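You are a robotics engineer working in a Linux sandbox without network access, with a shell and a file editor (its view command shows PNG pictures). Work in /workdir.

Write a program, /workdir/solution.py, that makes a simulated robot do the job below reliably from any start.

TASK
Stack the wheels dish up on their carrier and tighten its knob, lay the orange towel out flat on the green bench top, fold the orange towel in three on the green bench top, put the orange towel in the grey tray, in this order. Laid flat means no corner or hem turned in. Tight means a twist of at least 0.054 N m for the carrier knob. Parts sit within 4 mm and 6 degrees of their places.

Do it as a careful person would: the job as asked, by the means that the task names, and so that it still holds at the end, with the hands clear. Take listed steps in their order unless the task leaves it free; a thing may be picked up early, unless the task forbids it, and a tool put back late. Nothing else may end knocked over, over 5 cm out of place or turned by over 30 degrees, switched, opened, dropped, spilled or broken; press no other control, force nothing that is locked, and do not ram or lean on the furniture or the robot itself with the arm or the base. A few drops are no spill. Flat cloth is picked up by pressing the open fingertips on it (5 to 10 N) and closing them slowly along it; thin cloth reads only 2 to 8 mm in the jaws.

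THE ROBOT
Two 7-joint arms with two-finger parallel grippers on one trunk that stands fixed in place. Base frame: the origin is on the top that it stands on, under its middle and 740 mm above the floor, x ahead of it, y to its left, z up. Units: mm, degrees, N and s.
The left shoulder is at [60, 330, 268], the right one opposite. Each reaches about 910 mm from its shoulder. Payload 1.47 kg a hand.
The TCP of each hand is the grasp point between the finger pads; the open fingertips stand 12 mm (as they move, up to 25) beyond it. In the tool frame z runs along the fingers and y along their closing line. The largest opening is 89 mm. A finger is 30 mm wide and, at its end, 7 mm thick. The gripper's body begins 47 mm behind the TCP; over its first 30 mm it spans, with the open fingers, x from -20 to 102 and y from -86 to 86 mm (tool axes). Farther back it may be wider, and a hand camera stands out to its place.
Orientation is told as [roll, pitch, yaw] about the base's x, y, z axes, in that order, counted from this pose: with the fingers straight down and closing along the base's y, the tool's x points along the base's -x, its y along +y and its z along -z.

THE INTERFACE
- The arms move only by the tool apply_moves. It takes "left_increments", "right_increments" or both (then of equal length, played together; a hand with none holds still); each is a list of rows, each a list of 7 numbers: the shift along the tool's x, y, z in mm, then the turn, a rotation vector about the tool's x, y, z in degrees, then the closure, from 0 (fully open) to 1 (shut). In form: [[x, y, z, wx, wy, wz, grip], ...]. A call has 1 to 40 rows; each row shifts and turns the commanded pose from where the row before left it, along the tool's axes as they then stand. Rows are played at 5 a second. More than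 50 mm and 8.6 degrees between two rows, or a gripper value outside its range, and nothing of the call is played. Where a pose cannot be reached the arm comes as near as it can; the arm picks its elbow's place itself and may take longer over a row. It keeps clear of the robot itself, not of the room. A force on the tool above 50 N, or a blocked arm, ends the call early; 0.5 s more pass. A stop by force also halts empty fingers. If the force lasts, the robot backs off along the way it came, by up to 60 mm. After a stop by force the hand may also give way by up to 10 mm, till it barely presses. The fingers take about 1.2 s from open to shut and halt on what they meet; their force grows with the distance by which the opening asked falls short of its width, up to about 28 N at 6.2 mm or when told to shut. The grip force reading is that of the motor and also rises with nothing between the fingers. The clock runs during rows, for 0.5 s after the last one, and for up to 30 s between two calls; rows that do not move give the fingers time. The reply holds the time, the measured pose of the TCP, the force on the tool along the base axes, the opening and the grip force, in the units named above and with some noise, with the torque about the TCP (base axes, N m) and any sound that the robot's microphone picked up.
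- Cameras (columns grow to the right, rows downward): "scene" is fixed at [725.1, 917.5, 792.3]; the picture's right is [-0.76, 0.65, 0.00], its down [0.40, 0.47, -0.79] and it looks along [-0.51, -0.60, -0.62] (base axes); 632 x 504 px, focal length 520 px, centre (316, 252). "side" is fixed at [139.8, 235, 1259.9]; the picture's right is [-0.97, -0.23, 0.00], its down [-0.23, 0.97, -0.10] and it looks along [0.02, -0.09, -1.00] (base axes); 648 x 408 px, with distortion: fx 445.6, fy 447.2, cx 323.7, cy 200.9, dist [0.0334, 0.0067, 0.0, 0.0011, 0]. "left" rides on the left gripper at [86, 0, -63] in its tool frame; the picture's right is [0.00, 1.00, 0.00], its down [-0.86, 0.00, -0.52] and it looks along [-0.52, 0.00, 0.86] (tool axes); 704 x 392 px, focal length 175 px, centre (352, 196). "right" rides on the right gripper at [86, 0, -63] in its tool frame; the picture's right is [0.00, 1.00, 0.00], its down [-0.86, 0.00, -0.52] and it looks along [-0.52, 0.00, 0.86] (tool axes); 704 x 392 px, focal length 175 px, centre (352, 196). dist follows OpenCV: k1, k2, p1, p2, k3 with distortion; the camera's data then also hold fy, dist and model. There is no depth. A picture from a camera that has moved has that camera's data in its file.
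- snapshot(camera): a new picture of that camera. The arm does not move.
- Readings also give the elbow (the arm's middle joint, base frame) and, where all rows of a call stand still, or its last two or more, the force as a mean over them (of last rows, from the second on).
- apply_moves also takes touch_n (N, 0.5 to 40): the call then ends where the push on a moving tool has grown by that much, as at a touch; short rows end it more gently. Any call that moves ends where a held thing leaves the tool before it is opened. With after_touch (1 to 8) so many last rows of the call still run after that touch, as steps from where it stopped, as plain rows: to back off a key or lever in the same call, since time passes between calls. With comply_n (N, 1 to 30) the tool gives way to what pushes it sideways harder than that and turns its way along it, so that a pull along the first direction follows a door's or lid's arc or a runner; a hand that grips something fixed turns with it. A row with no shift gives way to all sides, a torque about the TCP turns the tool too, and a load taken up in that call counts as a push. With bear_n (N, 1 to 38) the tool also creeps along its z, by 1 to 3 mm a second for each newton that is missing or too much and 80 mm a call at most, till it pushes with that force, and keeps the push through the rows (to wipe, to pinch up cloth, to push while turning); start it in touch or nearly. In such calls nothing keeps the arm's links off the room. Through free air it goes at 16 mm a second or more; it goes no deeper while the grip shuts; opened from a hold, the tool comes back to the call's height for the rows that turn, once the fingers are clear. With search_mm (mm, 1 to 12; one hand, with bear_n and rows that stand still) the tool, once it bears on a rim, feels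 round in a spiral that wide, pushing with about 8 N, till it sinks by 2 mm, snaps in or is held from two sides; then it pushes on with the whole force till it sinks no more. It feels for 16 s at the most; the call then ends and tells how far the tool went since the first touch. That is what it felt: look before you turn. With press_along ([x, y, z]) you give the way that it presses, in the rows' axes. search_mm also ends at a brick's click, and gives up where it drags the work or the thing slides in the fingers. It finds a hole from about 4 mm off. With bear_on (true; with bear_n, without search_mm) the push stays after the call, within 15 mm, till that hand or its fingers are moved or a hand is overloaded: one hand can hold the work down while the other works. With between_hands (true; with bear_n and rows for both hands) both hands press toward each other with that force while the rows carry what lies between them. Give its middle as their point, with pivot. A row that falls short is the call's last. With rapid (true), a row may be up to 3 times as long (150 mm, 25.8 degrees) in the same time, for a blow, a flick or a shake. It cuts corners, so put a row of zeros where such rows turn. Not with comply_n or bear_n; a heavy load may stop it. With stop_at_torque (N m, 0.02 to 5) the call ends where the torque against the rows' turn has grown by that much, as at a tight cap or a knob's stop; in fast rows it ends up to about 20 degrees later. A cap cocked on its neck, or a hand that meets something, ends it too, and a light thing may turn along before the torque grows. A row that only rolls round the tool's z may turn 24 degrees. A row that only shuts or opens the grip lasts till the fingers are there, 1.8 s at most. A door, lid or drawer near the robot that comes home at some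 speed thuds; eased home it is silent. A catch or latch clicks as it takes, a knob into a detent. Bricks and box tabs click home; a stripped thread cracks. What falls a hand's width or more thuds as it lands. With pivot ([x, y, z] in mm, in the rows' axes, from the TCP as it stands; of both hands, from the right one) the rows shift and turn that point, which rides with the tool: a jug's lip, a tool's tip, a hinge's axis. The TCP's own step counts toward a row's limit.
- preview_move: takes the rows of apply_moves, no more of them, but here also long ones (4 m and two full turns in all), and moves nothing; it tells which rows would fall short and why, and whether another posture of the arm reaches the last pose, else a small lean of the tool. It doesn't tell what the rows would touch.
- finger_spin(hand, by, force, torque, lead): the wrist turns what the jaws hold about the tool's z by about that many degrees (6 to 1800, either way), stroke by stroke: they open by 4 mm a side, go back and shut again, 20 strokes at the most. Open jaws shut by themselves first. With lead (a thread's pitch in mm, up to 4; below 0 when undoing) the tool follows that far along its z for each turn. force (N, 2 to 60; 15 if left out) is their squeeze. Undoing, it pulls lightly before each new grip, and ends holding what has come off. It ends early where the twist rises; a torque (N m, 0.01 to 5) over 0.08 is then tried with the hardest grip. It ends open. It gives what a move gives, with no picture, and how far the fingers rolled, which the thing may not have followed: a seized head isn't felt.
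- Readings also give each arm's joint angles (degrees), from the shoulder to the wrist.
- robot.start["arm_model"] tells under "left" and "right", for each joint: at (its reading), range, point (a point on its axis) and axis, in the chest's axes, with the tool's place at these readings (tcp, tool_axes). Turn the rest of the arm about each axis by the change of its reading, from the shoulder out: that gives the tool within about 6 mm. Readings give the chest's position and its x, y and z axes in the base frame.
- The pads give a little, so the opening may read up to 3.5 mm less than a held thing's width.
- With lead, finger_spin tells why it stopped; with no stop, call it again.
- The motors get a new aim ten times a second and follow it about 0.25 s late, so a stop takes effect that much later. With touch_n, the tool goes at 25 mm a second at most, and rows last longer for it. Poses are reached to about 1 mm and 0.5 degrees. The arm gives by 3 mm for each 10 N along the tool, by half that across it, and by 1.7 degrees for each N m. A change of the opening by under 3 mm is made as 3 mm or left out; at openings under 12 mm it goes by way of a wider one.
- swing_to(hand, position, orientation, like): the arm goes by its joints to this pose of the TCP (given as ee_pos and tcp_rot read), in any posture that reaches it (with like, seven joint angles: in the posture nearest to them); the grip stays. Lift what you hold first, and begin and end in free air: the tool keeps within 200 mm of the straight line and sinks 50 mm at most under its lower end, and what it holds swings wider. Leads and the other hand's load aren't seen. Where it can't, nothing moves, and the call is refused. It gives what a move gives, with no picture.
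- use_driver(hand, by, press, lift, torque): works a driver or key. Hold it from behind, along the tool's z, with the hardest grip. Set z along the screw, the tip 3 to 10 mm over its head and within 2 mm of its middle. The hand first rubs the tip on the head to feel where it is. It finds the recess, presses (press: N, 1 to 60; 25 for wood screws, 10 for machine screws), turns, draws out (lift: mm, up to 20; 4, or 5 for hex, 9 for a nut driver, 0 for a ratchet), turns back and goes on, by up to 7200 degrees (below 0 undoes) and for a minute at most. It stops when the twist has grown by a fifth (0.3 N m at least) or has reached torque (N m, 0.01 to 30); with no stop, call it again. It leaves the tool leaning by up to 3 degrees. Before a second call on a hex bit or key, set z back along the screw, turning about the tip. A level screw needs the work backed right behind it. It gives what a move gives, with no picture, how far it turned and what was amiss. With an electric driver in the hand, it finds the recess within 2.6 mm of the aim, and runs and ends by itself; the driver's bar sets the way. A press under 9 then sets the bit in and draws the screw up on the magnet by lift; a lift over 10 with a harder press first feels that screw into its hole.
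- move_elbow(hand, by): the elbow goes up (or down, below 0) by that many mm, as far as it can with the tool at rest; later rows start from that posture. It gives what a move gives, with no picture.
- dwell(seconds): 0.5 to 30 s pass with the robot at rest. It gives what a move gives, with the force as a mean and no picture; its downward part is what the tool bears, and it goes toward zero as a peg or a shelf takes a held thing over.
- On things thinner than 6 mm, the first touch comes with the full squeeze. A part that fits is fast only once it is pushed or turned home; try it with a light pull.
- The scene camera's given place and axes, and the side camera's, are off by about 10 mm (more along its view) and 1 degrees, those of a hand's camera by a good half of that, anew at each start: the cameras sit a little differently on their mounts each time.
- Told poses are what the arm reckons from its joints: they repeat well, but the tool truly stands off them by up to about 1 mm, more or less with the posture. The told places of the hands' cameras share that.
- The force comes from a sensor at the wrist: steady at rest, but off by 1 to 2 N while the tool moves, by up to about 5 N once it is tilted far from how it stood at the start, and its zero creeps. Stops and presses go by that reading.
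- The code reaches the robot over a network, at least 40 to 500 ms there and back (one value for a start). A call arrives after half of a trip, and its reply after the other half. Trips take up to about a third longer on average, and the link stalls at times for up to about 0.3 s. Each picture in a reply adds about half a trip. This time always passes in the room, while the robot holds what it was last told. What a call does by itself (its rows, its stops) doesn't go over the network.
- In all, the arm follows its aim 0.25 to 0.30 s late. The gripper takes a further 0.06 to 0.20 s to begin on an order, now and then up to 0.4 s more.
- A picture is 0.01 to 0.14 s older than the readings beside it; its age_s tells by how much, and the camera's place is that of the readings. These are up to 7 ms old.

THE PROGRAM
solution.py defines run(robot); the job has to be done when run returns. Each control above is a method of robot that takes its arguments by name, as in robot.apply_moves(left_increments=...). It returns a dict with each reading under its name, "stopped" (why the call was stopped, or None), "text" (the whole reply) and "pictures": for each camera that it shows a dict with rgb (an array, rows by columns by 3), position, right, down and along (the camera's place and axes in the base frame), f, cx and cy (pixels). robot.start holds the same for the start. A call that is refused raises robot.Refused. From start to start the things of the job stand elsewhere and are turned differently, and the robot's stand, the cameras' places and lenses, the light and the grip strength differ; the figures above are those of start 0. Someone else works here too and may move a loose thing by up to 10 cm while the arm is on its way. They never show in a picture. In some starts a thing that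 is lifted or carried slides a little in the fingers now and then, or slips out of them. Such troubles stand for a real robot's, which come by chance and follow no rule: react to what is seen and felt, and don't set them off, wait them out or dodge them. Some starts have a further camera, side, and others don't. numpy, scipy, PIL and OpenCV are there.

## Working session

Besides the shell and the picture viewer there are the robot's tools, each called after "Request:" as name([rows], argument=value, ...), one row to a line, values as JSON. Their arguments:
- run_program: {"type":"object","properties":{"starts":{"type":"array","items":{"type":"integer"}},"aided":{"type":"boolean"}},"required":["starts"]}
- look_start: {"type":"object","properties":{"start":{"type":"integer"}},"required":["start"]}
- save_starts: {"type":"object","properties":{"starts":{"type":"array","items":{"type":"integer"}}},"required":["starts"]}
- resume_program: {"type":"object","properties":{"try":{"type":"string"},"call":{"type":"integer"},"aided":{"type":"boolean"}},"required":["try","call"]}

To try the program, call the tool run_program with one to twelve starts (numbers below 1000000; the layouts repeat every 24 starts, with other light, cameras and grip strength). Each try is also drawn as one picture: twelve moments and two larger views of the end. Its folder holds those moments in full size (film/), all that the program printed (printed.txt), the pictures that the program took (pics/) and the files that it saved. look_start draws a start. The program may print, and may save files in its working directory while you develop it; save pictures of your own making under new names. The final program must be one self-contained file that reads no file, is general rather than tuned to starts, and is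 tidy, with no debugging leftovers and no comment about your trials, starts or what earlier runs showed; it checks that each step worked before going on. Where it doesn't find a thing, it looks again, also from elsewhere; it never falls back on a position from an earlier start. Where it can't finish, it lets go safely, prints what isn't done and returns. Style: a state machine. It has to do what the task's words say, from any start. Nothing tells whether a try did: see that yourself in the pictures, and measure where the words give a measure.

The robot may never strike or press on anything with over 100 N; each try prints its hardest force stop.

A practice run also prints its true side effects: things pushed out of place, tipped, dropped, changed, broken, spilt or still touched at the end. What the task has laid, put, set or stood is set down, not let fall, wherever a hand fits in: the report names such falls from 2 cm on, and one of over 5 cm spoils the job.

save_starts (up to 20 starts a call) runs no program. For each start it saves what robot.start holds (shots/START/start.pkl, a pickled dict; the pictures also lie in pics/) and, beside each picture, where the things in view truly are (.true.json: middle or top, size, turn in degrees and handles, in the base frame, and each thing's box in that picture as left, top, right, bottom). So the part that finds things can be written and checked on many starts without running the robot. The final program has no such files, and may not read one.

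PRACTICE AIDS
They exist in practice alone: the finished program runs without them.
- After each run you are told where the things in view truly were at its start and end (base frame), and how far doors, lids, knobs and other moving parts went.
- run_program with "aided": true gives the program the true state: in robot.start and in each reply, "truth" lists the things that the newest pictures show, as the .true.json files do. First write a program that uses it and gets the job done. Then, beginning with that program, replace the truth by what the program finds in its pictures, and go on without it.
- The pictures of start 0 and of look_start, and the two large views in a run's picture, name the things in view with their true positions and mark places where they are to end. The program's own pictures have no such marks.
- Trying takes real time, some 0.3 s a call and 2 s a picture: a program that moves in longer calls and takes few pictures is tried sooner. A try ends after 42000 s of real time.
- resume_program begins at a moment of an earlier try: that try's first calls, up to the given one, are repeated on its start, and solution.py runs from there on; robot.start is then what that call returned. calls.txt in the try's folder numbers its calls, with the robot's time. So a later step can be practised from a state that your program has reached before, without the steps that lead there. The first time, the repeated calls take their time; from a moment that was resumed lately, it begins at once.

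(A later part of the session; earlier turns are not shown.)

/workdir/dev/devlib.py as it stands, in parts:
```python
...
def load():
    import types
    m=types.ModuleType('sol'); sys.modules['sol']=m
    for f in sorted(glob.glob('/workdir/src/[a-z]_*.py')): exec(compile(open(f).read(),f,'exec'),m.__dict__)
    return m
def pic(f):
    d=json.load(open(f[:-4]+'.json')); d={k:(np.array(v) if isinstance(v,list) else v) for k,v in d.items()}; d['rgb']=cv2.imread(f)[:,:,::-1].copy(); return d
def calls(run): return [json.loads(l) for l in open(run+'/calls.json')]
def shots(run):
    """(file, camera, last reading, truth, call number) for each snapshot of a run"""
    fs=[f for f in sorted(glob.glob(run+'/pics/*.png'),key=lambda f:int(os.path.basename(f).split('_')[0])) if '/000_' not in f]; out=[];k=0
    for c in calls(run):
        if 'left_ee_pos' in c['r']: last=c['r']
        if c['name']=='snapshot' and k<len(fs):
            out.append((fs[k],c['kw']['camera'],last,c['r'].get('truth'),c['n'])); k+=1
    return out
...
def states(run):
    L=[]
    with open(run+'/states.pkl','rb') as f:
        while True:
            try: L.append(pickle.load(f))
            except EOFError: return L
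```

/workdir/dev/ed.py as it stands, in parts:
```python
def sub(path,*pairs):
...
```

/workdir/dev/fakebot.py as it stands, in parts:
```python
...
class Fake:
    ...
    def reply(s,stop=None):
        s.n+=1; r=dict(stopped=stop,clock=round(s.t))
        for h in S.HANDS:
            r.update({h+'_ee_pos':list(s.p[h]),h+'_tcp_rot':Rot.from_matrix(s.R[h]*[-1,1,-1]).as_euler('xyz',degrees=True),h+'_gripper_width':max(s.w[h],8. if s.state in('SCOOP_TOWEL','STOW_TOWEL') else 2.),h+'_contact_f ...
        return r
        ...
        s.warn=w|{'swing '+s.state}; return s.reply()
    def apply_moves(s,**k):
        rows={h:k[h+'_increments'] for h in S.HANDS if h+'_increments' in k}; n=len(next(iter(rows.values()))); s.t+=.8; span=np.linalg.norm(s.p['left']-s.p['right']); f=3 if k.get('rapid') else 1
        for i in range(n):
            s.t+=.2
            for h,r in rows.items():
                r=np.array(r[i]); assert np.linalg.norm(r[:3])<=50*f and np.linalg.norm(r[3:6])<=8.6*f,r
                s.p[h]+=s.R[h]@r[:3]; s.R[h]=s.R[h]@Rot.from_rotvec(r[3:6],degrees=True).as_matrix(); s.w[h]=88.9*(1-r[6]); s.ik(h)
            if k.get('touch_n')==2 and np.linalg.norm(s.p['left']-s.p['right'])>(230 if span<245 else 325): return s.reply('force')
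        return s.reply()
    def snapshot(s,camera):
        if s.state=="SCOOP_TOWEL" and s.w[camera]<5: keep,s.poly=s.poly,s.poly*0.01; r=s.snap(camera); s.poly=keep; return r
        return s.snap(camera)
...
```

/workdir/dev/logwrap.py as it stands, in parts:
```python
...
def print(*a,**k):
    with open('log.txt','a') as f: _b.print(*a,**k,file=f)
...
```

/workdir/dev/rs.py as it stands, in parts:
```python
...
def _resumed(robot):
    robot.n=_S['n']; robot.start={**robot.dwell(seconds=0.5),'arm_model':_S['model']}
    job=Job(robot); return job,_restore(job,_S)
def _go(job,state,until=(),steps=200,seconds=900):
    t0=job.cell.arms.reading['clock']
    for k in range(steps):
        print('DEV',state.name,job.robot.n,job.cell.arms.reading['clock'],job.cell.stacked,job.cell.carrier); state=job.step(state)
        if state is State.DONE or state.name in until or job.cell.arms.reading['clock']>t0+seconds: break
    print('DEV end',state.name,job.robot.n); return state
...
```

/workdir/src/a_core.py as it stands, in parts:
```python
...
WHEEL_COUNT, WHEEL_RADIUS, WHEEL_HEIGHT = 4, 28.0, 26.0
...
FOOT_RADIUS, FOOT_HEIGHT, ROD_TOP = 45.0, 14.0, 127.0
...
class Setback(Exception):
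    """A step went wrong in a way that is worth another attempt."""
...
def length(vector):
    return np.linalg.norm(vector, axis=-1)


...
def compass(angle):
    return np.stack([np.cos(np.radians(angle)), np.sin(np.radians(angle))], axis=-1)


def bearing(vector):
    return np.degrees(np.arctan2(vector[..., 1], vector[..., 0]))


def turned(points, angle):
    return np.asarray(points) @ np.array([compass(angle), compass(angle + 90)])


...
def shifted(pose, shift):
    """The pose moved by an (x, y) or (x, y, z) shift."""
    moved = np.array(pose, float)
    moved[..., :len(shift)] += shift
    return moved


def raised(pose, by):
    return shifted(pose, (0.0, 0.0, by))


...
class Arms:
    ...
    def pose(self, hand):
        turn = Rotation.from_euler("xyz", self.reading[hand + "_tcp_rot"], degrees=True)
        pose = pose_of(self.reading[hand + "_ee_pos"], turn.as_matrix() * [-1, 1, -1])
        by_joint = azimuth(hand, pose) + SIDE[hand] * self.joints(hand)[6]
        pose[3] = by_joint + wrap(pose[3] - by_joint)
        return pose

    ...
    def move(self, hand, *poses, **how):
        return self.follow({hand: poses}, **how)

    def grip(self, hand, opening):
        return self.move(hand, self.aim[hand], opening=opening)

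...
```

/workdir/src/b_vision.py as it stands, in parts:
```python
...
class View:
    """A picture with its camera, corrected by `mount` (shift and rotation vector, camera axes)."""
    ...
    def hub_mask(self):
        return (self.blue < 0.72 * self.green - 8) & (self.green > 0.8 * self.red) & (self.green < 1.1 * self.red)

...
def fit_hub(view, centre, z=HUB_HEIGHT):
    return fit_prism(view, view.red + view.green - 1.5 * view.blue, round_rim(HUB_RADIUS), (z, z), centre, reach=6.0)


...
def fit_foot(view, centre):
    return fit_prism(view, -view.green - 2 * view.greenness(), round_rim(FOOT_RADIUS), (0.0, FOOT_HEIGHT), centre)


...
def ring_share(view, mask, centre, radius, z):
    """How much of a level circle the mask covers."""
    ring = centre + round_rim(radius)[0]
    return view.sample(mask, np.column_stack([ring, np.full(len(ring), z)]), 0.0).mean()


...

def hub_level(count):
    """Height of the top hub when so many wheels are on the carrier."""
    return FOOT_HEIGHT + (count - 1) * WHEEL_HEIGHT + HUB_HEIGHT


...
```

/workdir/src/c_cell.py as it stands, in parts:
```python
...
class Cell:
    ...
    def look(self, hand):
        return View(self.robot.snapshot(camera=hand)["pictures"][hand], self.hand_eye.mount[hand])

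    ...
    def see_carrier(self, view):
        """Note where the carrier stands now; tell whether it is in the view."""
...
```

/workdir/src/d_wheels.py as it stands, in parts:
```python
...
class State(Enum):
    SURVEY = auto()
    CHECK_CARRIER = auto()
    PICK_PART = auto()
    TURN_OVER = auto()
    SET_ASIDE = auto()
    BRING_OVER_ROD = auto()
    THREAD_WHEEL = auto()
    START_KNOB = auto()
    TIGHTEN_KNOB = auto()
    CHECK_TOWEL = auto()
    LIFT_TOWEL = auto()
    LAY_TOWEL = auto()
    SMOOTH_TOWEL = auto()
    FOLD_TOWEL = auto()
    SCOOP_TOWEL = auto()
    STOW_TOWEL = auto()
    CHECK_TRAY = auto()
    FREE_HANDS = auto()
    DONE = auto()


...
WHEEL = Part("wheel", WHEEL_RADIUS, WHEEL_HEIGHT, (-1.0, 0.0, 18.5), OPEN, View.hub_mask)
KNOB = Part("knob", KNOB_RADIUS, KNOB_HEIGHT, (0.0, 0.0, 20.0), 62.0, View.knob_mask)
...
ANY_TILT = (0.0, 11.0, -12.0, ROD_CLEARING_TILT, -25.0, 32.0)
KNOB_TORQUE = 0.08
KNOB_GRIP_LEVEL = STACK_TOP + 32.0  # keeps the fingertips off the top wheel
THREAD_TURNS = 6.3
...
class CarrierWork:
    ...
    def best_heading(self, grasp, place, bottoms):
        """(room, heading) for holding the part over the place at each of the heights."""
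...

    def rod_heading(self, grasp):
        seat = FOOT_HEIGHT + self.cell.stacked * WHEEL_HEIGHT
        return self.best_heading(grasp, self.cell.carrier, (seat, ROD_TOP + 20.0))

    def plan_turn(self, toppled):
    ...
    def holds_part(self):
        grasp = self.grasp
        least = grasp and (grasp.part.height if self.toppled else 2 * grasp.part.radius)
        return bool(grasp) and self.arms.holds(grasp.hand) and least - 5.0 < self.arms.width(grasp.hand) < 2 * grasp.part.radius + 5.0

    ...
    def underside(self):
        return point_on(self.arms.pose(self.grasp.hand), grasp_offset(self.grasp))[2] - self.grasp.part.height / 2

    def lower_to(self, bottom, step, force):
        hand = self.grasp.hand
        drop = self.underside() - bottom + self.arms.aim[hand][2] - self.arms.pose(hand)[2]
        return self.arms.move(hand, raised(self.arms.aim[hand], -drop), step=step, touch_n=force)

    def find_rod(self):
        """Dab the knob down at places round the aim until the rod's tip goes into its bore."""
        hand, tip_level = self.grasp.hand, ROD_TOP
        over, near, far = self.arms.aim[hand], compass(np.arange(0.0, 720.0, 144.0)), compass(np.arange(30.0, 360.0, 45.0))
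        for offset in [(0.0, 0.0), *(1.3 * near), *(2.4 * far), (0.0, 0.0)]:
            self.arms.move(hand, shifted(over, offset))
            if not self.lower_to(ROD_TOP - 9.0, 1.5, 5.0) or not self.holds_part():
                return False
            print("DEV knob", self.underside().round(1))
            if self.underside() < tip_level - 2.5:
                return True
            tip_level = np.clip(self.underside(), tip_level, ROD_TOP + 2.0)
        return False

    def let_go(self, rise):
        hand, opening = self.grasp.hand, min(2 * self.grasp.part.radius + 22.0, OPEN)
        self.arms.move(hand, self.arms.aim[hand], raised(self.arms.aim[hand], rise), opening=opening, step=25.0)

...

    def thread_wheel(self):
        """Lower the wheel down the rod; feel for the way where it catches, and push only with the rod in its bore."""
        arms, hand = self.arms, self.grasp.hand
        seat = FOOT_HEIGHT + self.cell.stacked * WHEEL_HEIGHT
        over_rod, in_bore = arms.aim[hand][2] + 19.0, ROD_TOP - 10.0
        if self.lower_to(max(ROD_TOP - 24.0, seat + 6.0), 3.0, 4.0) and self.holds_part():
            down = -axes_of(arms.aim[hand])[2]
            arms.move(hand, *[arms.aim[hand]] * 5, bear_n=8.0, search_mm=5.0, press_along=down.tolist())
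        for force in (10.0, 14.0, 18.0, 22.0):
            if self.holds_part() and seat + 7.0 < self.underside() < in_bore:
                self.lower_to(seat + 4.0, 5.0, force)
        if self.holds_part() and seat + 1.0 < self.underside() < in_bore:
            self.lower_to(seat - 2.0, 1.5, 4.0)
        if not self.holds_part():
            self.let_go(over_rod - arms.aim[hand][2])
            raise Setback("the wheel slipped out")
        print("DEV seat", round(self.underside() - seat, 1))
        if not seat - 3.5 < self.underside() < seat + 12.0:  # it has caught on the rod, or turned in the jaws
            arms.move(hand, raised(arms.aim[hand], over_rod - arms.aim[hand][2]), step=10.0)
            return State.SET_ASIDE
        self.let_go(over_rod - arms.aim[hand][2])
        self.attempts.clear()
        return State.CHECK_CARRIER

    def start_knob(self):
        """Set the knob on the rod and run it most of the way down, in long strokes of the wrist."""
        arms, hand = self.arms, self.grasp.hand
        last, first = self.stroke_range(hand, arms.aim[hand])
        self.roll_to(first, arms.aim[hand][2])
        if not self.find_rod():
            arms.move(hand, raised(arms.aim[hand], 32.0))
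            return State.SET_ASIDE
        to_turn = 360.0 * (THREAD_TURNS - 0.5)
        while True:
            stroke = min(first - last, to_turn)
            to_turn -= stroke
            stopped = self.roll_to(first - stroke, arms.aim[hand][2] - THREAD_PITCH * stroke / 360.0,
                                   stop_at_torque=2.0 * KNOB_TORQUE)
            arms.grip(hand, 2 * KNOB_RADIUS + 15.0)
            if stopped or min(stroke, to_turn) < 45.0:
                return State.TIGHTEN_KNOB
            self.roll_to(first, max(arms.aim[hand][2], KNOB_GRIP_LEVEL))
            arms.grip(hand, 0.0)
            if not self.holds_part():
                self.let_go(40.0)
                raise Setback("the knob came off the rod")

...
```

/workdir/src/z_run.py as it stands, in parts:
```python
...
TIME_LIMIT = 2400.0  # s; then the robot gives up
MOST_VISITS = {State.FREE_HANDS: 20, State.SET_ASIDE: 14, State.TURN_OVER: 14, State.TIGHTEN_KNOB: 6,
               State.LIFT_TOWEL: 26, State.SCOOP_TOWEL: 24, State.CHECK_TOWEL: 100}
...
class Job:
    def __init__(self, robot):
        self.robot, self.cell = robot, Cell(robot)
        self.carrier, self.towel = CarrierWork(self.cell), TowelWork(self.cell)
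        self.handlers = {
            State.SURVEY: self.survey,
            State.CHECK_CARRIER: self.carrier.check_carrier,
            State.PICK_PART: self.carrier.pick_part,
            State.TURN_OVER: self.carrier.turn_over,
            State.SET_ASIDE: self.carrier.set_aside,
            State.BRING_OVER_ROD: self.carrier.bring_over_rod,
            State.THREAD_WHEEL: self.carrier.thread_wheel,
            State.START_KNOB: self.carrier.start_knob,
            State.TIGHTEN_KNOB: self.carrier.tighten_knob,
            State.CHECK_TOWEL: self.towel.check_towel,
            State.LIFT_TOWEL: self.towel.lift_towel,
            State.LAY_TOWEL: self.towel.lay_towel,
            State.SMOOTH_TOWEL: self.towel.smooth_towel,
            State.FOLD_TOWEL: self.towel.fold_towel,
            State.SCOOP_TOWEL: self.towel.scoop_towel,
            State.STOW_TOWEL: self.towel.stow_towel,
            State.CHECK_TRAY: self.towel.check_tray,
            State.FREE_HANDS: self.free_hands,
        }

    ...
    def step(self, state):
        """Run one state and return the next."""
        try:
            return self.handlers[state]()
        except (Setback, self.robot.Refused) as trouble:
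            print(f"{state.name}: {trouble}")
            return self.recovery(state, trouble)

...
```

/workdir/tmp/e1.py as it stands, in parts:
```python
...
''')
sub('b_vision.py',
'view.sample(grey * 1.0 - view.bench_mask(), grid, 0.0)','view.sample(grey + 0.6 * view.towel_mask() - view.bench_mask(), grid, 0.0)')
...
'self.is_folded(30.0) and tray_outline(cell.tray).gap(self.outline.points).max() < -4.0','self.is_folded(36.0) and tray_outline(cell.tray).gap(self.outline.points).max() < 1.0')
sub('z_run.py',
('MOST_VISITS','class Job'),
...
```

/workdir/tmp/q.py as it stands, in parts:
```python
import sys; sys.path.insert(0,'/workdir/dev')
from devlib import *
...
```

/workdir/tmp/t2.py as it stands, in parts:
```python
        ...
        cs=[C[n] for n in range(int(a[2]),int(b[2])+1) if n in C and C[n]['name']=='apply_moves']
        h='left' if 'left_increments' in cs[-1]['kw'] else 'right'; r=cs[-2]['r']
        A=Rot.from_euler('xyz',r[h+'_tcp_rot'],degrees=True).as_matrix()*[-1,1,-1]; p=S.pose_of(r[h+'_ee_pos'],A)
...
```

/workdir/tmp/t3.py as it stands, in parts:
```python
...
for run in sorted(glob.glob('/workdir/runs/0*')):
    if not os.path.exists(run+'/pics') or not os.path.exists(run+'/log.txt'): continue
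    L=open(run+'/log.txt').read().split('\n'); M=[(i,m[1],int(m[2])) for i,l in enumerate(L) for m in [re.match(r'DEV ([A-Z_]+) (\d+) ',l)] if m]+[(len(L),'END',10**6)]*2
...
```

```bash
cd /workdir; cat > dev/threads.py <<'E'
import sys; sys.path.insert(0,'/workdir/dev')
from devlib import *
m=load(); n=0
for run in sorted(sum((glob.glob('/workdir/runs/%s*'%r) for r in sys.argv[1:]),[])):
    L=[l.split() for l in open(run+'/log.txt') if l.startswith('DEV') and l.split()[1].isupper()]; C={c['n']:c for c in calls(run)}
    for a,b in zip(L,L[1:]):
        if a[1]!='THREAD_WHEEL': continue
        n+=1; k=int(a[4]); cs=[C[i] for i in range(int(a[2])+1,int(b[2])+1) if C[i]['name']=='apply_moves']
        h='left' if 'left_increments' in cs[0]['kw'] else 'right'; o=[]; bad=False
        for c in cs[:-1]:
            r=c['r']; t=np.hypot(*r[h+'_tcp_rot'][:2]); u=r[h+'_ee_pos'][2]-18.5*np.cos(np.radians(t))-13; seat=14+26*k
            s='S' if 'search_mm' in c['kw'] else 't%d'%c['kw'].get('touch_n',0)
            if r['stopped'] and u>seat+3 or s=='S' or 'limit' in (r['stopped'] or ''): bad=True
            o.append('%s:%d%s%s'%(s,u,'*' if r['stopped'] else '',('(%.1f w%.0f)'%(np.hypot(*np.subtract(r[h+'_ee_pos'],C[c['n']-1]['r'][h+'_ee_pos'])[:2]),r[h+'_gripper_width'])) if s=='S' else ('F%.0f/%.0f'%(np.hypot(*r[h+'_contact_force'][:2]),r[h+'_contact_force'][2]) if r['stopped'] else '')))
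        if bad: print(run[-12:].replace('start',''),'#'+a[2],'k%d tilt%d'%(k,t),' '.join(o),b[1][:5])
print(n)
E
python3 dev/threads.py 016 017 019 020 023 | cut -c1-170
```

```text
016_100 #62 k0 tilt16 t4:110*F0/1 S:60(3.9 w56) t10:46*F1/1 t14:46*F1/0 t18:46*F1/0 t22:46*F1/1 t4:46*F1/0 SET_A
016_100 #104 k1 tilt16 t4:112*F1/1 S:61(4.3 w56) t10:46 t14:46 t18:46 t4:46*F1/0 CHECK
016_102 #55 k0 tilt22 t4:101 t10:92*F1/-0 t14:17 t4:12*F0/1 CHECK
016_113 #79 k2 tilt9 t4:106*F1/-0 S:66*(8.8 w56) t0:68 CHECK
016_113 #98 k3 tilt21 t4:107*F0/1 S:91*(3.8 w55) CHECK
016_114 #108 k0 tilt20 t4:105*F0/-1 S:45(2.3 w55) t10:17 t4:15*F3/-0 CHECK
016_114 #126 k1 tilt22 t4:122*F0/-1 S:112(3.1 w56) t10:40 CHECK
016_114 #143 k2 tilt21 t4:105*F0/0 S:93*(1.9 w56) t10:70 t4:65*F2/-1 CHECK
/016_96 #38 k0 tilt22 t4:105*F1/-0 S:94*(2.9 w56) t10:94*F3/0 t14:94*F3/0 t18:94*F3/1 t22:92*F3/-0 t4:92*F3/0 SET_A
/016_96 #62 k0 tilt20 t4:107*F1/-0 S:45(3.2 w56) t10:16 t4:15*F3/-1 CHECK
/016_97 #70 k2 tilt0 t4:103 t10:94*F1/-0 t14:70 t4:66*F1/1 CHECK
/016_97 #88 k3 tilt11 t4:106*F1/0 S:91*(1.9 w56) CHECK
/016_98 #69 k2 tilt10 t4:102 t10:94*F1/0 t14:95*F2/1 t18:95*F1/-0 t22:94*F0/-0 t4:65 CHECK
/016_99 #41 k0 tilt21 t4:106*F1/-0 S:94*(0.8 w56) t10:94*F2/-0 t14:95*F3/0 t18:95*F3/-0 t22:94*F2/-1 t4:91*F2/0 SET_A
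/016_99 #97 k2 tilt1 t4:106*F2/-0 S:66*(6.0 w55) CHECK
017_100 #85 k3 tilt21 t4:106*F0/-0 S:91*(4.8 w56) CHECK
017_102 #38 k0 tilt18 t4:114*F1/1 S:59(6.2 w55) t10:47*F3/1 t14:47*F4/0 t18:47*F4/1 t22:47*F3/2 t4:46*F3/2 SET_A
017_102 #62 k0 tilt21 t4:105*F1/0 S:43(2.5 w55) t10:16 t4:14*F3/-0 CHECK
017_107 #37 k0 tilt21 t4:104*F1/-1 S:49(6.0 w56) t10:17 t4:14*F1/-1 CHECK
017_107 #78 k0 tilt20 t4:108*F1/-0 S:44(3.6 w56) t10:40*F0/1 t14:40*F0/1 t18:40*F0/0 t22:38*F0/-0 t4:34*F0/1 SET_A
017_107 #118 k2 tilt0 t4:103 t10:94*F0/0 t14:70 t4:66*F1/1 CHECK
017_108 #39 k0 tilt22 t4:102 t10:93*F2/1 t14:17 t4:16*F2/-1 CHECK
017_113 #126 k2 tilt10 t4:107*F1/-0 S:65*(2.9 w56) t0:129 CHECK
017_113 #147 k3 tilt21 t4:105*F0/-1 S:94(11.6 w56) t4:94*F3/-0 CHECK
017_115 #55 k1 tilt20 t4:106*F0/-0 S:45(2.9 w56) t4:40*F3/1 CHECK
017_115 #110 k2 tilt0 t4:111*F1/0 S:65*(1.2 w56) CHECK
017_115 #128 k3 tilt21 t4:106*F0/-0 S:93*(2.7 w55) t4:93*F1/-1 CHECK
s/017_7 #75 k1 tilt21 t4:105*F0/0 S:45(2.9 w56) t4:42*F3/1 CHECK
/017_98 #36 k0 tilt22 t4:105*F1/0 S:93*(1.1 w55) t10:93*F3/2 t14:93*F3/1 t18:94*F3/1 t22:18 t4:16*F1/0 CHECK
/017_98 #56 k1 tilt21 t4:102 t10:92*F1/-0 t14:44 t4:38 CHECK
/017_99 #61 k1 tilt21 t4:102 t10:42 t4:44*F6/16 CHECK
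019_100 #100 k0 tilt22 t4:101*F0/0 FREE_
019_101 #79 k0 tilt21 t4:105*F0/-0 S:45(2.5 w56) t10:16 t4:14*F2/-0 CHECK
019_101 #98 k1 tilt20 t4:105*F1/-0 S:44(3.4 w56) t4:39*F3/0 CHECK
019_101 #115 k2 tilt11 t4:106*F1/-0 S:66*(2.1 w56) t4:66*F1/0 CHECK
019_102 #87 k0 tilt22 t4:103 t10:93*F1/-0 t14:18 t4:14*F1/-0 CHECK
019_102 #120 k2 tilt0 t4:107*F1/-0 S:66*(1.8 w56) CHECK
019_107 #166 k0 tilt21 t4:102 t10:38*F1/-2 t14:35*F4/3 t18:35*F4/3 t22:34*F0/-0 t4:35*F0/-1 SET_A
019_107 #189 k0 tilt22 t4:102 t10:39*F1/1 t14:39*F0/0 t18:39*F1/0 t22:38*F0/-0 t4:38*F0/0 SET_A
019_107 #212 k0 tilt22 t4:102 t10:39*F0/0 t14:39*F0/0 t18:39*F0/0 t22:38*F1/-0 t4:36*F1/1 SET_A
019_107 #253 k0 tilt22 t4:101 t10:93*F1/0 t14:38*F1/0 t18:38*F0/-0 t22:37*F0/-0 t4:37*F0/0 SET_A
019_107 #276 k0 tilt22 t4:101 t10:39*F0/1 t14:39*F0/1 t18:38*F0/-0 t22:36*F1/-0 t4:36*F0/0 SET_A
019_107 #299 k0 tilt22 t4:102 t10:39*F1/1 t14:39*F1/1 t18:38*F0/-1 t22:36*F0/-0 t4:34*F0/1 SET_A
019_107 #324 k0 tilt22 t4:103 t10:39*F0/1 t14:39*F0/1 t18:39*F1/0 t22:38*F0/0 t4:38*F0/1 SET_A
019_108 #80 k0 tilt18 t4:106*F2/1 S:40(2.5 w56) t10:16 t4:14*F1/1 CHECK
019_110 #78 k0 tilt19 t4:105*F2/-1 S:45(2.5 w56) t10:17 t4:14*F3/0 CHECK
019_110 #114 k2 tilt0 t4:105*F1/0 S:65*(2.1 w55) CHECK
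019_111 #97 k1 tilt18 t4:107*F2/0 S:41(3.1 w56) t4:40*F1/1 CHECK
019_111 #113 k2 tilt11 t4:102 t10:93*F2/1 t14:70 t4:64*F2/0 CHECK
019_111 #131 k3 tilt21 t4:104*F2/-1 S:91(5.9 w55) CHECK
019_115 #77 k0 tilt18 t4:105*F1/-1 S:43(2.1 w55) t10:17 t4:15*F0/0 CHECK
019_115 #95 k1 tilt22 t4:103 t10:92*F1/-1 t14:43 t4:38*F0/0 CHECK
019_115 #132 k2 tilt0 t4:106*F1/0 S:66*(1.7 w56) CHECK
019_115 #150 k3 tilt22 t4:111*F0/-0 S:97*(2.5 w55) t4:97*F2/-0 CHECK
/019_96 #83 k0 tilt22 t4:102 t10:93*F1/-0 t14:18 t4:17*F1/-0 CHECK
/019_96 #100 k1 tilt20 t4:105*F0/0 S:44(3.0 w56) t4:42*F3/-1 CHECK
/019_96 #149 k2 tilt0 t4:103 t10:94*F0/0 t14:94*F1/1 t18:94*F0/-0 t22:93*F0/-0 t4:65*F0/0 CHECK
/019_97 #81 k0 tilt20 t4:107*F1/0 S:46(3.5 w55) t10:16 t4:14*F3/0 CHECK
/019_97 #100 k1 tilt21 t4:106*F0/0 S:45(2.8 w56) t4:43*F2/0 CHECK
/019_97 #119 k2 tilt0 t4:103 t10:94*F1/1 t14:93*F0/0 t18:70 t4:65*F0/1 CHECK
/019_97 #137 k3 tilt0 t4:106*F1/0 S:91*(2.1 w56) CHECK
/019_99 #184 k2 tilt0 t4:103 t10:94*F1/-0 t14:69 t4:67*F0/1 CHECK
020_104 #40 k0 tilt21 t4:104 t10:94*F1/-0 t14:18 t4:14*F0/0 CHECK
020_104 #97 k2 tilt0 t4:103 t10:94*F1/0 t14:70 t4:66*F0/0 CHECK
020_110 #38 k0 tilt21 t4:104*F0/-0 S:43(2.0 w56) t10:17 t4:13*F2/-1 CHECK
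020_112 #75 k2 tilt0 t4:102 t10:93*F0/0 t14:94*F1/1 t18:70 t4:65*F0/0 CHECK
020_112 #93 k3 tilt21 t4:105*F0/0 S:94(10.7 w55) t4:94*F3/1 CHECK
020_114 #56 k0 tilt19 t4:105*F0/-0 S:43(2.6 w56) t10:16 t4:13*F3/-0 CHECK
020_114 #91 k2 tilt21 t4:104*F0/-1 S:64*(2.4 w56) CHECK
020_114 #106 k3 tilt22 t4:107*F0/-1 S:86*(7.9 w59) CHECK
020_115 #139 k3 tilt21 t4:106*F0/-0 S:94*(2.3 w55) t4:94*F0/-1 CHECK
020_121 #86 k3 tilt10 t4:106*F0/-0 S:92(5.3 w56) CHECK
020_124 #52 k1 tilt21 t4:105*F0/0 S:45(2.5 w56) t4:39*F4/-0 CHECK
020_124 #86 k3 tilt0 t4:106*F1/1 S:92*(1.5 w56) CHECK
023_102 #55 k1 tilt22 t4:102 t10:93*F1/0 t14:43 t4:40*F1/1 CHECK
023_104 #92 k3 tilt22 t4:105*F0/-0 S:92(1.5 w56) CHECK
023_109 #37 k0 tilt22 t4:101 t10:93*F0/-0 t14:17 t4:12*F0/0 CHECK
023_114 #107 k3 tilt22 t4:105*F0/-1 S:88*(3.6 w60) CHECK
023_115 #54 k0 tilt21 t4:105*F1/-1 S:26(0.8 w56) t10:18 t4:13*F0/0 CHECK
023_115 #87 k2 tilt0 t4:106*F0/-0 S:66*(1.7 w55) CHECK
023_115 #119 k3 tilt0 t4:106*F0/-0 S:91*(1.4 w55) CHECK
023_124 #68 k2 tilt0 t4:103 t10:95*F1/0 t14:94*F1/-0 t18:69 t4:66*F0/0 CHECK
023_124 #87 k3 tilt0 t4:107*F0/-0 S:92*(1.5 w56) CHECK
/023_97 #54 k1 tilt22 t4:105*F0/-1 S:39*(1.8 w56) CHECK
/023_97 #69 k2 tilt0 t4:106*F1/0 S:65*(0.6 w56) CHECK
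/023_97 #85 k3 tilt11 t4:106*F0/-0 S:92*(1.6 w56) CHECK
249
```

```bash
cd /workdir; cat > tmp/q.py <<'E'
import sys; sys.path.insert(0,'/workdir/dev')
from devlib import *
m=load(); out=[]; names=[]
def mount_of(s,cam): return dict((a[1],np.array(b[1])) for a,b in s['cell']['hand_eye'][2]['mount'][2])[cam]
for run in sorted(glob.glob('/workdir/runs/019*')+glob.glob('/workdir/runs/020*')+glob.glob('/workdir/runs/023*')):
    if not os.path.exists(run+'/states.pkl'): continue
    S=states(run); sh=shots(run)
    for s,nx in zip(S,S[1:]):
        if s['state']!='BRING_OVER_ROD' or nx['state'] not in('THREAD_WHEEL','START_KNOB'): continue
        f,cam,last,T,k=[y for y in sh if s['n']<y[4]<=nx['n']][-1]; cnt=s['cell']['stacked'][1]
        if not cnt: continue
        v=m.View(pic(f),mount_of(s,cam)); car=np.array(nx['cell']['carrier'][1]); fit=m.fit_hub(v,car,m.hub_level(cnt))
        d=m.turned(fit.centre-car,-m.bearing(car-v.position[:2]))
        out.append((cnt,max(t.get('tilt',0) for t in T if t['name']=='dish wheel' and t['centre'][2]<118),fit.share,fit.grown,*d,m.length(v.position[:2]-car))); names.append((run[-12:],k))
o=np.array(out); np.set_printoptions(precision=2)
for c in (1,2,3,4):
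    s=o[(o[:,0]==c)&(o[:,1]<=3)]; print(c,len(s),'share',np.percentile(s[:,2],[0,5,50]),'grown',np.percentile(s[:,3],[0,5,50,100]),'along',np.percentile(s[:,4],[0,5,50,95,100]),'side',np.abs(s[:,5]).max().round(2))
for n,x in zip(names,o):
    if x[1]>3 or abs(x[4])>2: print(n,x)
s=[s for s in states('/workdir/runs/023_start108') if s['n']==88][0]
f=shots('/workdir/runs/024_start108')[-1][0]; v=m.View(pic(f),mount_of(s,'left')); car=m.fit_foot(v,np.array(s['cell']['carrier'][1])).centre; fit=m.fit_hub(v,car,m.hub_level(4)); print(f,fit,car,m.length(v.position[:2]-car))
E
python3 tmp/q.py
```

```text
1 36 share [0.94 0.94 0.96] grown [0.14 0.21 0.56 0.83] along [-0.14  0.04  0.37  1.45  1.58] side 0.75
2 35 share [0.94 0.94 0.96] grown [0.16 0.2  0.62 0.87] along [-0.58 -0.41  0.48  1.02  1.24] side 0.73
3 34 share [0.73 0.74 0.96] grown [0.2  0.21 0.49 0.81] along [-0.4  -0.24  0.24  1.27  1.42] side 1.19
4 31 share [0.81 0.82 0.88] grown [-0.06  0.14  0.47  1.3 ] along [-1.18 -0.51  0.32  0.9   1.21] side 1.13
('023_start114', 143) [ 4.   15.    0.53  0.77  0.24 -0.71 83.15]
/workdir/runs/024_start108/pics/122_left.png Fit(centre=array([ 103.34, -186.72]), angle=np.float64(6.789952231506663e-11), grown=np.float64(0.9322594865293576), share=np.float64(0.3333333333333333)) [ 103.77 -186.5 ] 103.72048792805056
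```

```bash
cd /workdir; cat dev/ed.py; python3 - <<'E'
import sys; sys.path.insert(0,'dev')
from ed import sub
sub('d_wheels.py',
"    THREAD_WHEEL = auto()\n","    THREAD_WHEEL = auto()\n    TAKE_OFF_WHEEL = auto()\n",
"KNOB_TORQUE = 0.08\n","BORE_LEVEL = ROD_TOP - 22.0  # of a wheel's underside, when the rod has passed its hollow back and meets the dish\nKNOB_TORQUE = 0.08\n",
"""    def rod_heading(self, grasp):
        seat = FOOT_HEIGHT + self.cell.stacked * WHEEL_HEIGHT
        return self.best_heading(grasp, self.cell.carrier, (seat, ROD_TOP + 20.0))
""","""    def seat(self):
        return FOOT_HEIGHT + self.cell.stacked * WHEEL_HEIGHT

    def rod_heading(self, grasp):
        return self.best_heading(grasp, self.cell.carrier, (self.seat(), ROD_TOP + 20.0))
""",
("    def find_rod(self):","    def let_go(self, rise):"),
'''    def find_rod(self, level):
        """Dab the part down at places round the aim until it sinks past this level, with the rod in its bore."""
        hand, tip_level = self.grasp.hand, level
        over = raised(self.arms.aim[hand], max(level + 5.0 - self.underside(), 1.0))
        near, far = compass(np.arange(0.0, 720.0, 144.0)), compass(np.arange(30.0, 360.0, 45.0))
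        for offset in [(0.0, 0.0), *(1.3 * near), *(2.4 * far), (0.0, 0.0)]:
            self.arms.move(hand, shifted(over, offset))
            touched = self.lower_to(level - 9.0, 1.5, 5.0)
            print("DEV dab", self.underside().round(1))
            if not self.holds_part() or self.grasp.part is KNOB and not touched:
                return False
            if self.underside() < tip_level - 2.5:
                return True
            tip_level = np.clip(self.underside(), tip_level, level + 2.0)
        return False

''',
("    def thread_wheel(self):","    def start_knob(self):"),
'''    def thread_wheel(self):
        """Lower the wheel down the rod, and push only with the rod in its bore. It is let go a hair above
        its seat, since a tyre that is pressed on the stack may spring askew."""
        cell, arms, hand, seat = self.cell, self.arms, self.grasp.hand, self.seat()
        over_rod = arms.aim[hand][2] + 19.0
        is_on = not self.lower_to(BORE_LEVEL - 9.0, 3.0, 4.0) or self.holds_part() and self.find_rod(BORE_LEVEL)
        for force in (10.0, 14.0, 18.0, 22.0):
            if is_on and self.holds_part() and self.underside() > seat + 8.0:
                self.lower_to(seat + 5.0, 5.0, force)
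        if is_on and self.holds_part() and self.lower_to(seat + 2.5, 1.5, 4.0):
            arms.move(hand, raised(arms.aim[hand], 2.0))
        if not self.holds_part():
            self.let_go(over_rod - arms.aim[hand][2])
            raise Setback("the wheel slipped out")
        print("DEV seat", round(self.underside() - seat, 1))
        if self.underside() > seat + 12.0:
            arms.move(hand, raised(arms.aim[hand], over_rod - arms.aim[hand][2]), step=10.0)
            return State.SET_ASIDE
        self.let_go(over_rod - arms.aim[hand][2])
        self.attempts.clear()
        view = cell.look(hand)
        if cell.see_carrier(view) and hangs_askew(view, cell.carrier, cell.stacked + 1):
            return State.TAKE_OFF_WHEEL
        return State.CHECK_CARRIER

    def take_off_wheel(self):
        """Draw the wheel that hangs askew off the rod again."""
        arms, hand = self.arms, self.grasp.hand
        over_rod = arms.aim[hand]
        arms.grip(hand, WHEEL.opening)
        self.lower_to(self.seat() + 6.0, 5.0, 4.0)
        arms.grip(hand, 0.0)
        arms.move(hand, over_rod, step=5.0)
        return State.SET_ASIDE

''',
"if not self.find_rod():","if not self.find_rod(ROD_TOP):")
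sub('b_vision.py','''def hub_level(count):''','''def hangs_askew(view, carrier, count):
    """Whether a hub shows about where the top one of so many belongs, but not as a level circle."""
    fit = fit_hub(view, carrier, hub_level(count))
    is_there = ring_share(view, view.hub_mask(), carrier, 12.0, hub_level(count) + 5.0) > 0.6
    print("DEV hub", round(fit.share, 2), round(fit.grown, 1), length(fit.centre - carrier).round(1), is_there)
    return is_there and (fit.share < 0.7 or fit.grown > 0.0 and fit.grown + length(fit.centre - carrier) > 3.2)


def hub_level(count):''')
sub('z_run.py',"            State.START_KNOB:","            State.TAKE_OFF_WHEEL: self.carrier.take_off_wheel,\n            State.START_KNOB:",
"State.TURN_OVER: 14,","State.TURN_OVER: 14, State.TAKE_OFF_WHEEL: 6,")
E
cat > tmp/x12.py <<'E'
def _tops(robot,label):
    T=[t for t in robot.snapshot(camera='left').get('truth') or [] if t['name'] in('dish wheel','wheel carrier')]
    print('X',label,robot.n,[(t.get('tilt'),t.get('yaw'),np.round(t['centre']).astype(int).tolist()) for t in T])
def _run(robot):
    job,state=_resumed(robot); a=job.cell.arms; a.aim['left']=a.pose('left'); cell=job.cell
    job.carrier.let_go(59.0); view=cell.look('left'); print('X',cell.see_carrier(view),hangs_askew(view,cell.carrier,4))
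    state=job.step(State.TAKE_OFF_WHEEL); _tops(robot,'off')
    _go(job,state,until=['START_KNOB'],seconds=100); _tops(robot,'end')
E
python3 dev/rs.py 023_start108 88 tmp/x12.py
```

```text
def sub(path,*pairs):
    p='/workdir/src/'+path; s=open(p).read()
    for a,b in zip(pairs[::2],pairs[1::2]):
        if isinstance(a,tuple):
            i=s.index(a[0]); j=s.index(a[1],i+1) if a[1] else len(s); s=s[:i]+b+s[j:]
        else:
            assert s.count(a)==1,(s.count(a),a); s=s.replace(a,b)
    open(p,'w').write(s)
2418 solution.py
THREAD_WHEEL
```

Request:
resume_program(try="023_start108", call=91, aided=true)

```text
start 108: the program ran to its end; ended at 229 s after 41 calls; force stops 0; side effects: rw knob is still touched; picture: runs/027_start108/film.png
truly, at the start (base frame, mm): wheel carrier middle [103.0, -188.0, 64.0], turned 147.0 degrees; dish wheel middle [487.0, 12.0, 13.0], turned 143.0 degrees; dish wheel middle [351.0, 277.0, 13.0], turned 60.0 degrees; dish wheel middle [467.0, 114.0, 13.0], turned 1.0 degrees; dish wheel middle [203.0, 97.0, 13.0], turned -126.0 degrees; carrier knob middle [321.0, -97.0, 9.0], turned -14.0 degrees; orange towel middle [350.0, -281.0, 14.0], its own corners [[249.0, -380.0, 1.0], [257.0, -306.0, 1.0], [497.0, -196.0, 1.0], [455.0, -385.0, 1.0]], 43% lying open; green bench top top [180.0, -220.0, 0.0], turned 90.0 degrees; grey tray top [204.0, -606.0, 4.0], turned 105.0 degrees; grey tray middle [204.0, -606.0, 13.0], turned 105.0 degrees
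truly, at the end (base frame, mm): wheel carrier middle [103.0, -188.0, 64.0], turned 148.0 degrees; dish wheel middle [104.0, -188.0, 53.0], turned -179.0 degrees; dish wheel middle [103.0, -188.0, 105.0], turned 41.0 degrees; dish wheel middle [103.0, -188.0, 79.0], turned 10.0 degrees; dish wheel middle [104.0, -188.0, 27.0], turned 22.0 degrees; carrier knob middle [103.0, -187.0, 142.0], turned -14.0 degrees; orange towel middle [350.0, -281.0, 14.0], its own corners [[249.0, -380.0, 1.0], [257.0, -306.0, 1.0], [497.0, -196.0, 1.0], [455.0, -385.0, 1.0]], 43% lying open; green bench top top [180.0, -220.0, 0.0], turned 90.0 degrees; grey tray top [204.0, -606.0, 4.0], turned 105.0 degrees; grey tray middle [204.0, -606.0, 13.0], turned 105.0 degrees
```

```bash
cd /workdir; cat runs/027_start108/log.txt | cut -c1-200;  python3 dev/show.py 027_start108 90 102 l | cut -c1-200
```

```text
DEV hub 0.44 1.7 1.2 True
X True True
X off 96 [(0, 148.0, [103, -188, 64]), (0, -179.0, [104, -188, 53]), (17, 41.0, [105, -185, 164]), (0, 10.0, [103, -188, 79]), (0, 22.0, [104, -188, 27])]
DEV SET_ASIDE 96 177.0 3 [ 103.69668838 -186.74959869]
DEV CHECK_CARRIER 100 187.8 3 [ 103.69668838 -186.74959869]
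DEV PICK_PART 102 190.1 3 [ 103.88900076 -186.3056604 ]
DEV BRING_OVER_ROD 109 200.0 3 [ 103.88900076 -186.3056604 ]
DEV slid 0.2821574708678156 [354.41384971 272.0217148 ]
DEV THREAD_WHEEL 112 205.6 3 [ 103.70891777 -186.73660148]
DEV seat 3.4
DEV hub 1.0 0.1 0.9 True
DEV CHECK_CARRIER 116 212.0 3 [ 103.78531832 -186.74539134]
DEV PICK_PART 118 213.9 4 [ 103.82142988 -186.18100224]
DEV bore [-1.1  0.1] 0.34
DEV BRING_OVER_ROD 125 222.8 4 [ 103.82142988 -186.18100224]
DEV slid 0.29575845684157026 [354.19119304 254.30998464]
DEV end START_KNOB 128
X end 129 [(0, 148.0, [103, -188, 64]), (0, -179.0, [104, -188, 53]), (0, 41.0, [103, -188, 105]), (0, 10.0, [103, -188, 79]), (0, 22.0, [104, -188, 27])]
90 t=167 apply_ left=4 |l [108.0 -183.4 179.5] [0 -11 -149] w77.7 F[0.2 0.1 0.1] Tz-0.03 g0  
91 snap camera=left  
92 t=169 apply_ left=1 |l [108.0 -183.6 179.6] [0 -11 -149] w88.8 F[0.2 0.1 0.1] Tz-0.03 g0  
93 t=172 apply_ left=11 touch_n=4.0 |l [108.0 -183.7 127.2] [0 -11 -149] w88.8 F[0.1 -0.3 0.3] Tz-0.03 g0  
94 t=174 apply_ left=1 |l [108.1 -183.6 127.0] [0 -11 -149] w56.4 F[0.1 -0.3 0.6] Tz-0.04 g28  
95 t=177 apply_ left=11 |l [108.2 -183.3 180.0] [0 -11 -149] w56.4 F[-0.1 -0.1 0.0] Tz-0.03 g27  
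96 snap camera=left  
97 t=182 apply_ left=17 |l [353.3 2.1 74.4] [0 -11 -149] w56.4 F[0.2 -0.1 -0.1] Tz-0.03 g28  
98 t=184 apply_ left=7 touch_n=6.0 |l [353.4 2.5 41.2] [0 -11 -149] w56.4 F[0.2 -0.1 0.0] Tz-0.03 g27  
99 t=186 apply_ left=10 touch_n=3.0 |l [353.2 2.7 36.1] [0 -11 -149] w56.4 F[0.3 -0.1 0.6] Tz-0.03 g27 stopped in row 5 (left hand): the force on the tool changed by as much 
100 t=188 apply_ left=4 |l [353.9 3.1 95.7] [0 -11 -149] w78.3 F[-0.2 -0.1 0.0] Tz-0.03 g0  
101 t=190 apply_ left=6 rapid=True |l [184.4 -107.0 205.6] [-0 -0 -149] w78.3 F[0.4 0.0 0.0] Tz-0.02 g0  
102 snap camera=left  
```

```bash
cd /workdir; python3 - <<'E'
import sys; sys.path.insert(0,'dev')
from ed import sub
sub('d_wheels.py',"        if self.underside() > seat + 12.0:","        if not is_on or self.underside() > seat + 12.0:")
E
python3 dev/show.py 023_start121 283 312 rj | cut -c1-230; sed -n '/SCOOP_TOWEL 283/,/FREE_HANDS/p' runs/023_start121/log.txt | cut -c1-160; cat dev/fromstate.py
```

```text
283 snap camera=right  
284 t=649 apply_ right=5 rapid=True |r [432.7 121.5 81.1] [3 -0 118] w66.4 J[33 35 20 95 -13 55 120] E[225 -200 479]  
285 snap camera=right  
286 t=652 apply_ right=9 |r [432.1 121.9 20.9] [3 0 118] w66.8 J[35 41 18 96 -15 48 121] E[239 -185 457]  
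287 t=653 apply_ right=1 |r [433.0 122.2 20.7] [3 0 118] w67.2 J[35 41 18 96 -15 48 121] E[239 -185 456]  
288 t=657 apply_ right=15 |r [407.4 109.8 26.2] [8 0 118] w7.1 J[34 39 20 97 -12 53 120] E[236 -190 463]  
289 t=660 apply_ right=5 |r [391.1 90.5 90.4] [8 0 118] w6.9 J[30 29 23 103 -9 58 119] E[208 -219 501]  
290 snap camera=right  
291 t=663 apply_ right=10 |r [374.2 42.3 274.4] [-0 0 118] w6.9 J[26 2 24 107 -1 71 113] E[103 -285 559]  
292 t=669 apply_ right=27 |r [261.1 -415.4 355.1] [12 -4 90] w6.4 J[7 -42 -18 128 -10 105 83] E[-96 -365 519]  
293 t=671 move_e hand=right by=250 |r [261.3 -415.4 354.7] [12 -4 90] w6.4 J[-5 -40 -11 128 -6 104 77] E[-90 -328 525]  right hand out of reach, approached as far as the arm can: row 1
294 t=672 apply_ right=2 |r [234.3 -443.3 346.5] [12 -12 88] w6.4 J[-6 -41 -19 128 -6 106 70] E[-96 -330 521]  
295 t=673 move_e hand=right by=250 |r [234.7 -443.0 346.6] [12 -12 88] w6.4 J[-17 -39 -12 129 -2 106 65] E[-82 -298 528]  right hand out of reach, approached as far as the arm can: row 1
296 t=674 apply_ right=1 |r [214.5 -461.3 341.0] [12 -11 88] w6.4 J[-18 -41 -15 130 -5 106 62] E[-89 -294 523]  
297 t=675 move_e hand=right by=250 |r [214.7 -461.0 340.9] [12 -11 88] w6.4 J[-34 -39 -5 130 -1 106 54] E[-62 -253 528]  right hand out of reach, approached as far as the arm can: row 1
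298 t=676 apply_ right=1 |r [194.2 -479.2 335.4] [12 -11 87] w6.4 J[-35 -40 -8 131 -4 105 51] E[-66 -250 526]  
299 t=678 move_e hand=right by=250 |r [194.5 -479.0 335.4] [12 -11 87] w6.4 J[-35 -40 -8 131 -4 105 51] E[-66 -250 526]  right hand out of reach, approached as far as the arm can: row 1
300 t=678 apply_ right=1 |r [179.7 -490.6 331.8] [9 -11 87] w6.4 J[-36 -43 -11 133 -5 103 48] E[-77 -242 517]  
301 t=680 move_e hand=right by=250 |r [179.7 -490.5 331.7] [9 -11 87] w6.4 J[-36 -43 -11 134 -5 103 48] E[-78 -242 517]  right hand out of reach, approached as far as the arm can: row 1
302 t=681 move_e hand=right by=250 |r [179.7 -490.6 331.7] [9 -11 87] w6.4 J[-36 -43 -11 134 -5 103 48] E[-78 -242 517]  right hand out of reach, approached as far as the arm can: row 1
303 t=682 move_e hand=right by=250 |r [179.7 -490.6 331.7] [9 -11 87] w6.4 J[-36 -43 -11 134 -5 103 48] E[-78 -242 517]  right hand out of reach, approached as far as the arm can: row 1
304 t=683 move_e hand=right by=250 |r [179.7 -490.6 331.7] [9 -11 87] w6.4 J[-36 -43 -11 134 -5 103 48] E[-78 -242 517]  right hand out of reach, approached as far as the arm can: row 1
305 t=685 dwell seconds=1.0 |r [179.7 -490.6 331.7] [9 -11 87] w6.4 J[-36 -43 -11 134 -5 103 48] E[-78 -242 517]  
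306 t=687 apply_ right=8 touch_n=5.0 |r [179.0 -491.4 292.1] [8 -11 87] w6.4 J[-37 -44 -12 140 -6 97 48] E[-82 -238 513]  
307 t=688 move_e hand=right by=250 |r [179.0 -491.3 292.2] [8 -11 87] w6.4 J[-37 -44 -12 140 -6 97 48] E[-82 -238 513]  right hand out of reach, approached as far as the arm can: row 1
308 t=697 apply_ right=40 touch_n=5.0 |r [178.7 -491.5 94.2] [9 -11 87] w6.4 J[-38 -32 -18 167 -10 58 46] E[-39 -273 543]  
309 t=700 apply_ right=13 touch_n=5.0 |r [178.7 -492.6 43.5] [9 -11 87] w6.4 J[-37 -20 -20 170 -10 44 45] E[5 -311 560] stopped in row 12 (right hand): the force on the tool changed by as mu 
310 t=702 apply_ left=2  
311 t=704 apply_ right=5 |r [177.9 -491.7 113.5] [8 -11 87] w30.4 J[-39 -36 -17 166 -10 63 47] E[-51 -261 536]  
312 t=707 apply_ left=8 right=8 rapid=True |r [348.6 -177.4 297.9] [1 1 90] w88.3 J[-11 -34 30 132 16 81 102] E[-60 -280 536]  
DEV SCOOP_TOWEL 283 645.1 4 [230.97663875 -96.68928511]
DEV stow right 48 0 [-1.  8.]
DEV pinch [array([432., 122.,  21., -62.,   3.,   1.])]
DEV scoop 7.1
DEV scoop 6.9
DEV left 0.0 290
DEV carry 0.0 [375.  42. 250.  48.   0.]
DEV STOW_TOWEL 291 663.0 4 [230.97663875 -96.68928511]
DEV carry -0.2 [  -4. -553.  262.    8.    0.]
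STOW_TOWEL: there is no room for the elbow
DEV STOW_TOWEL 301 679.5 4 [230.97663875 -96.68928511]
DEV carry -0.1 [ 416. -495.  262.  188.    0.]
STOW_TOWEL: there is no room for the elbow
DEV STOW_TOWEL 302 680.7 4 [230.97663875 -96.68928511]
DEV carry -0.1 [  -4. -553.  262.    8.    0.]
STOW_TOWEL: there is no room for the elbow
DEV STOW_TOWEL 303 681.9 4 [230.97663875 -96.68928511]
DEV carry -0.1 [ 416. -495.  262.  188.    0.]
STOW_TOWEL: there is no room for the elbow
DEV FREE_HANDS 304 683.1 4 [230.97663875 -96.68928511]
"""fromstate.py STATE steps RUN...: kinematic dry run from the last saved state of that name"""
import sys; sys.path.insert(0,'/workdir/dev')
from fakebot import *
exec(open('/workdir/dev/states.py').read().split('_step=Job.step')[0],S.__dict__)
def begin(run,s):
    C=calls(run); r=[c['r'] for c in C if c['n']<=s['n'] and 'left_ee_pos' in c['r']][-1]
    start={**r,'arm_model':C[0]['r'].get('arm_model') or json.load(open('/workdir/dev/mounts.json'))['model']}
    class R: pass
    R.start=start; R.Refused=RuntimeError; job=S.Job(R); state=S._restore(job,s); c=job.cell
    F=Fake(c,start); F.w={h:min(c.arms.opening[h],88.9) for h in S.HANDS}; c.robot=c.arms.robot=job.robot=F; F.poly=np.array([[0,0],[1,0],[0,1.]])
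    F.gap,F.j4=999,0; ik=F.ik
    def watch(h,null=0):
        ik(h,null); P,A=F.L[h].frames(F.q[h])[:2]; a=-S.SIDE[h]*A[3,0]
        F.gap=min(F.gap,P[3,0]+min(140-30*abs(a),154-85*a)); F.j4=max(F.j4,F.q[h][3])
    F.ik=watch
    return job,state,F
if __name__=='__main__':
  for run in sorted(sum((glob.glob('/workdir/runs/'+g) for g in sys.argv[3:]),[])):
    if not os.path.exists(run+"/states.pkl"): continue
    ss=[s for s in states(run) if s['state']==sys.argv[1]]
    if not ss: continue
    job,state,F=begin(run,ss[0]); log=[]; job.towel.clasp and setattr(job.towel.clasp,"ways_tried",[]); S.print=lambda *a:log.append(' '.join(map(str,a)).replace('DEV ',''))
    for k in range(int(sys.argv[2])):
        F.state=state.name; h=getattr(job.towel.clasp,'hand','right'); state=job.step(state); log.append('lean %s'%job.cell.arms.aim[h][4:].round())
    print(run[-12:],state.name,'gap %.0f J4 %.0f el %d'%(F.gap,F.j4,getattr(F,'el',0)),' | '.join(log),F.warn or '')
```

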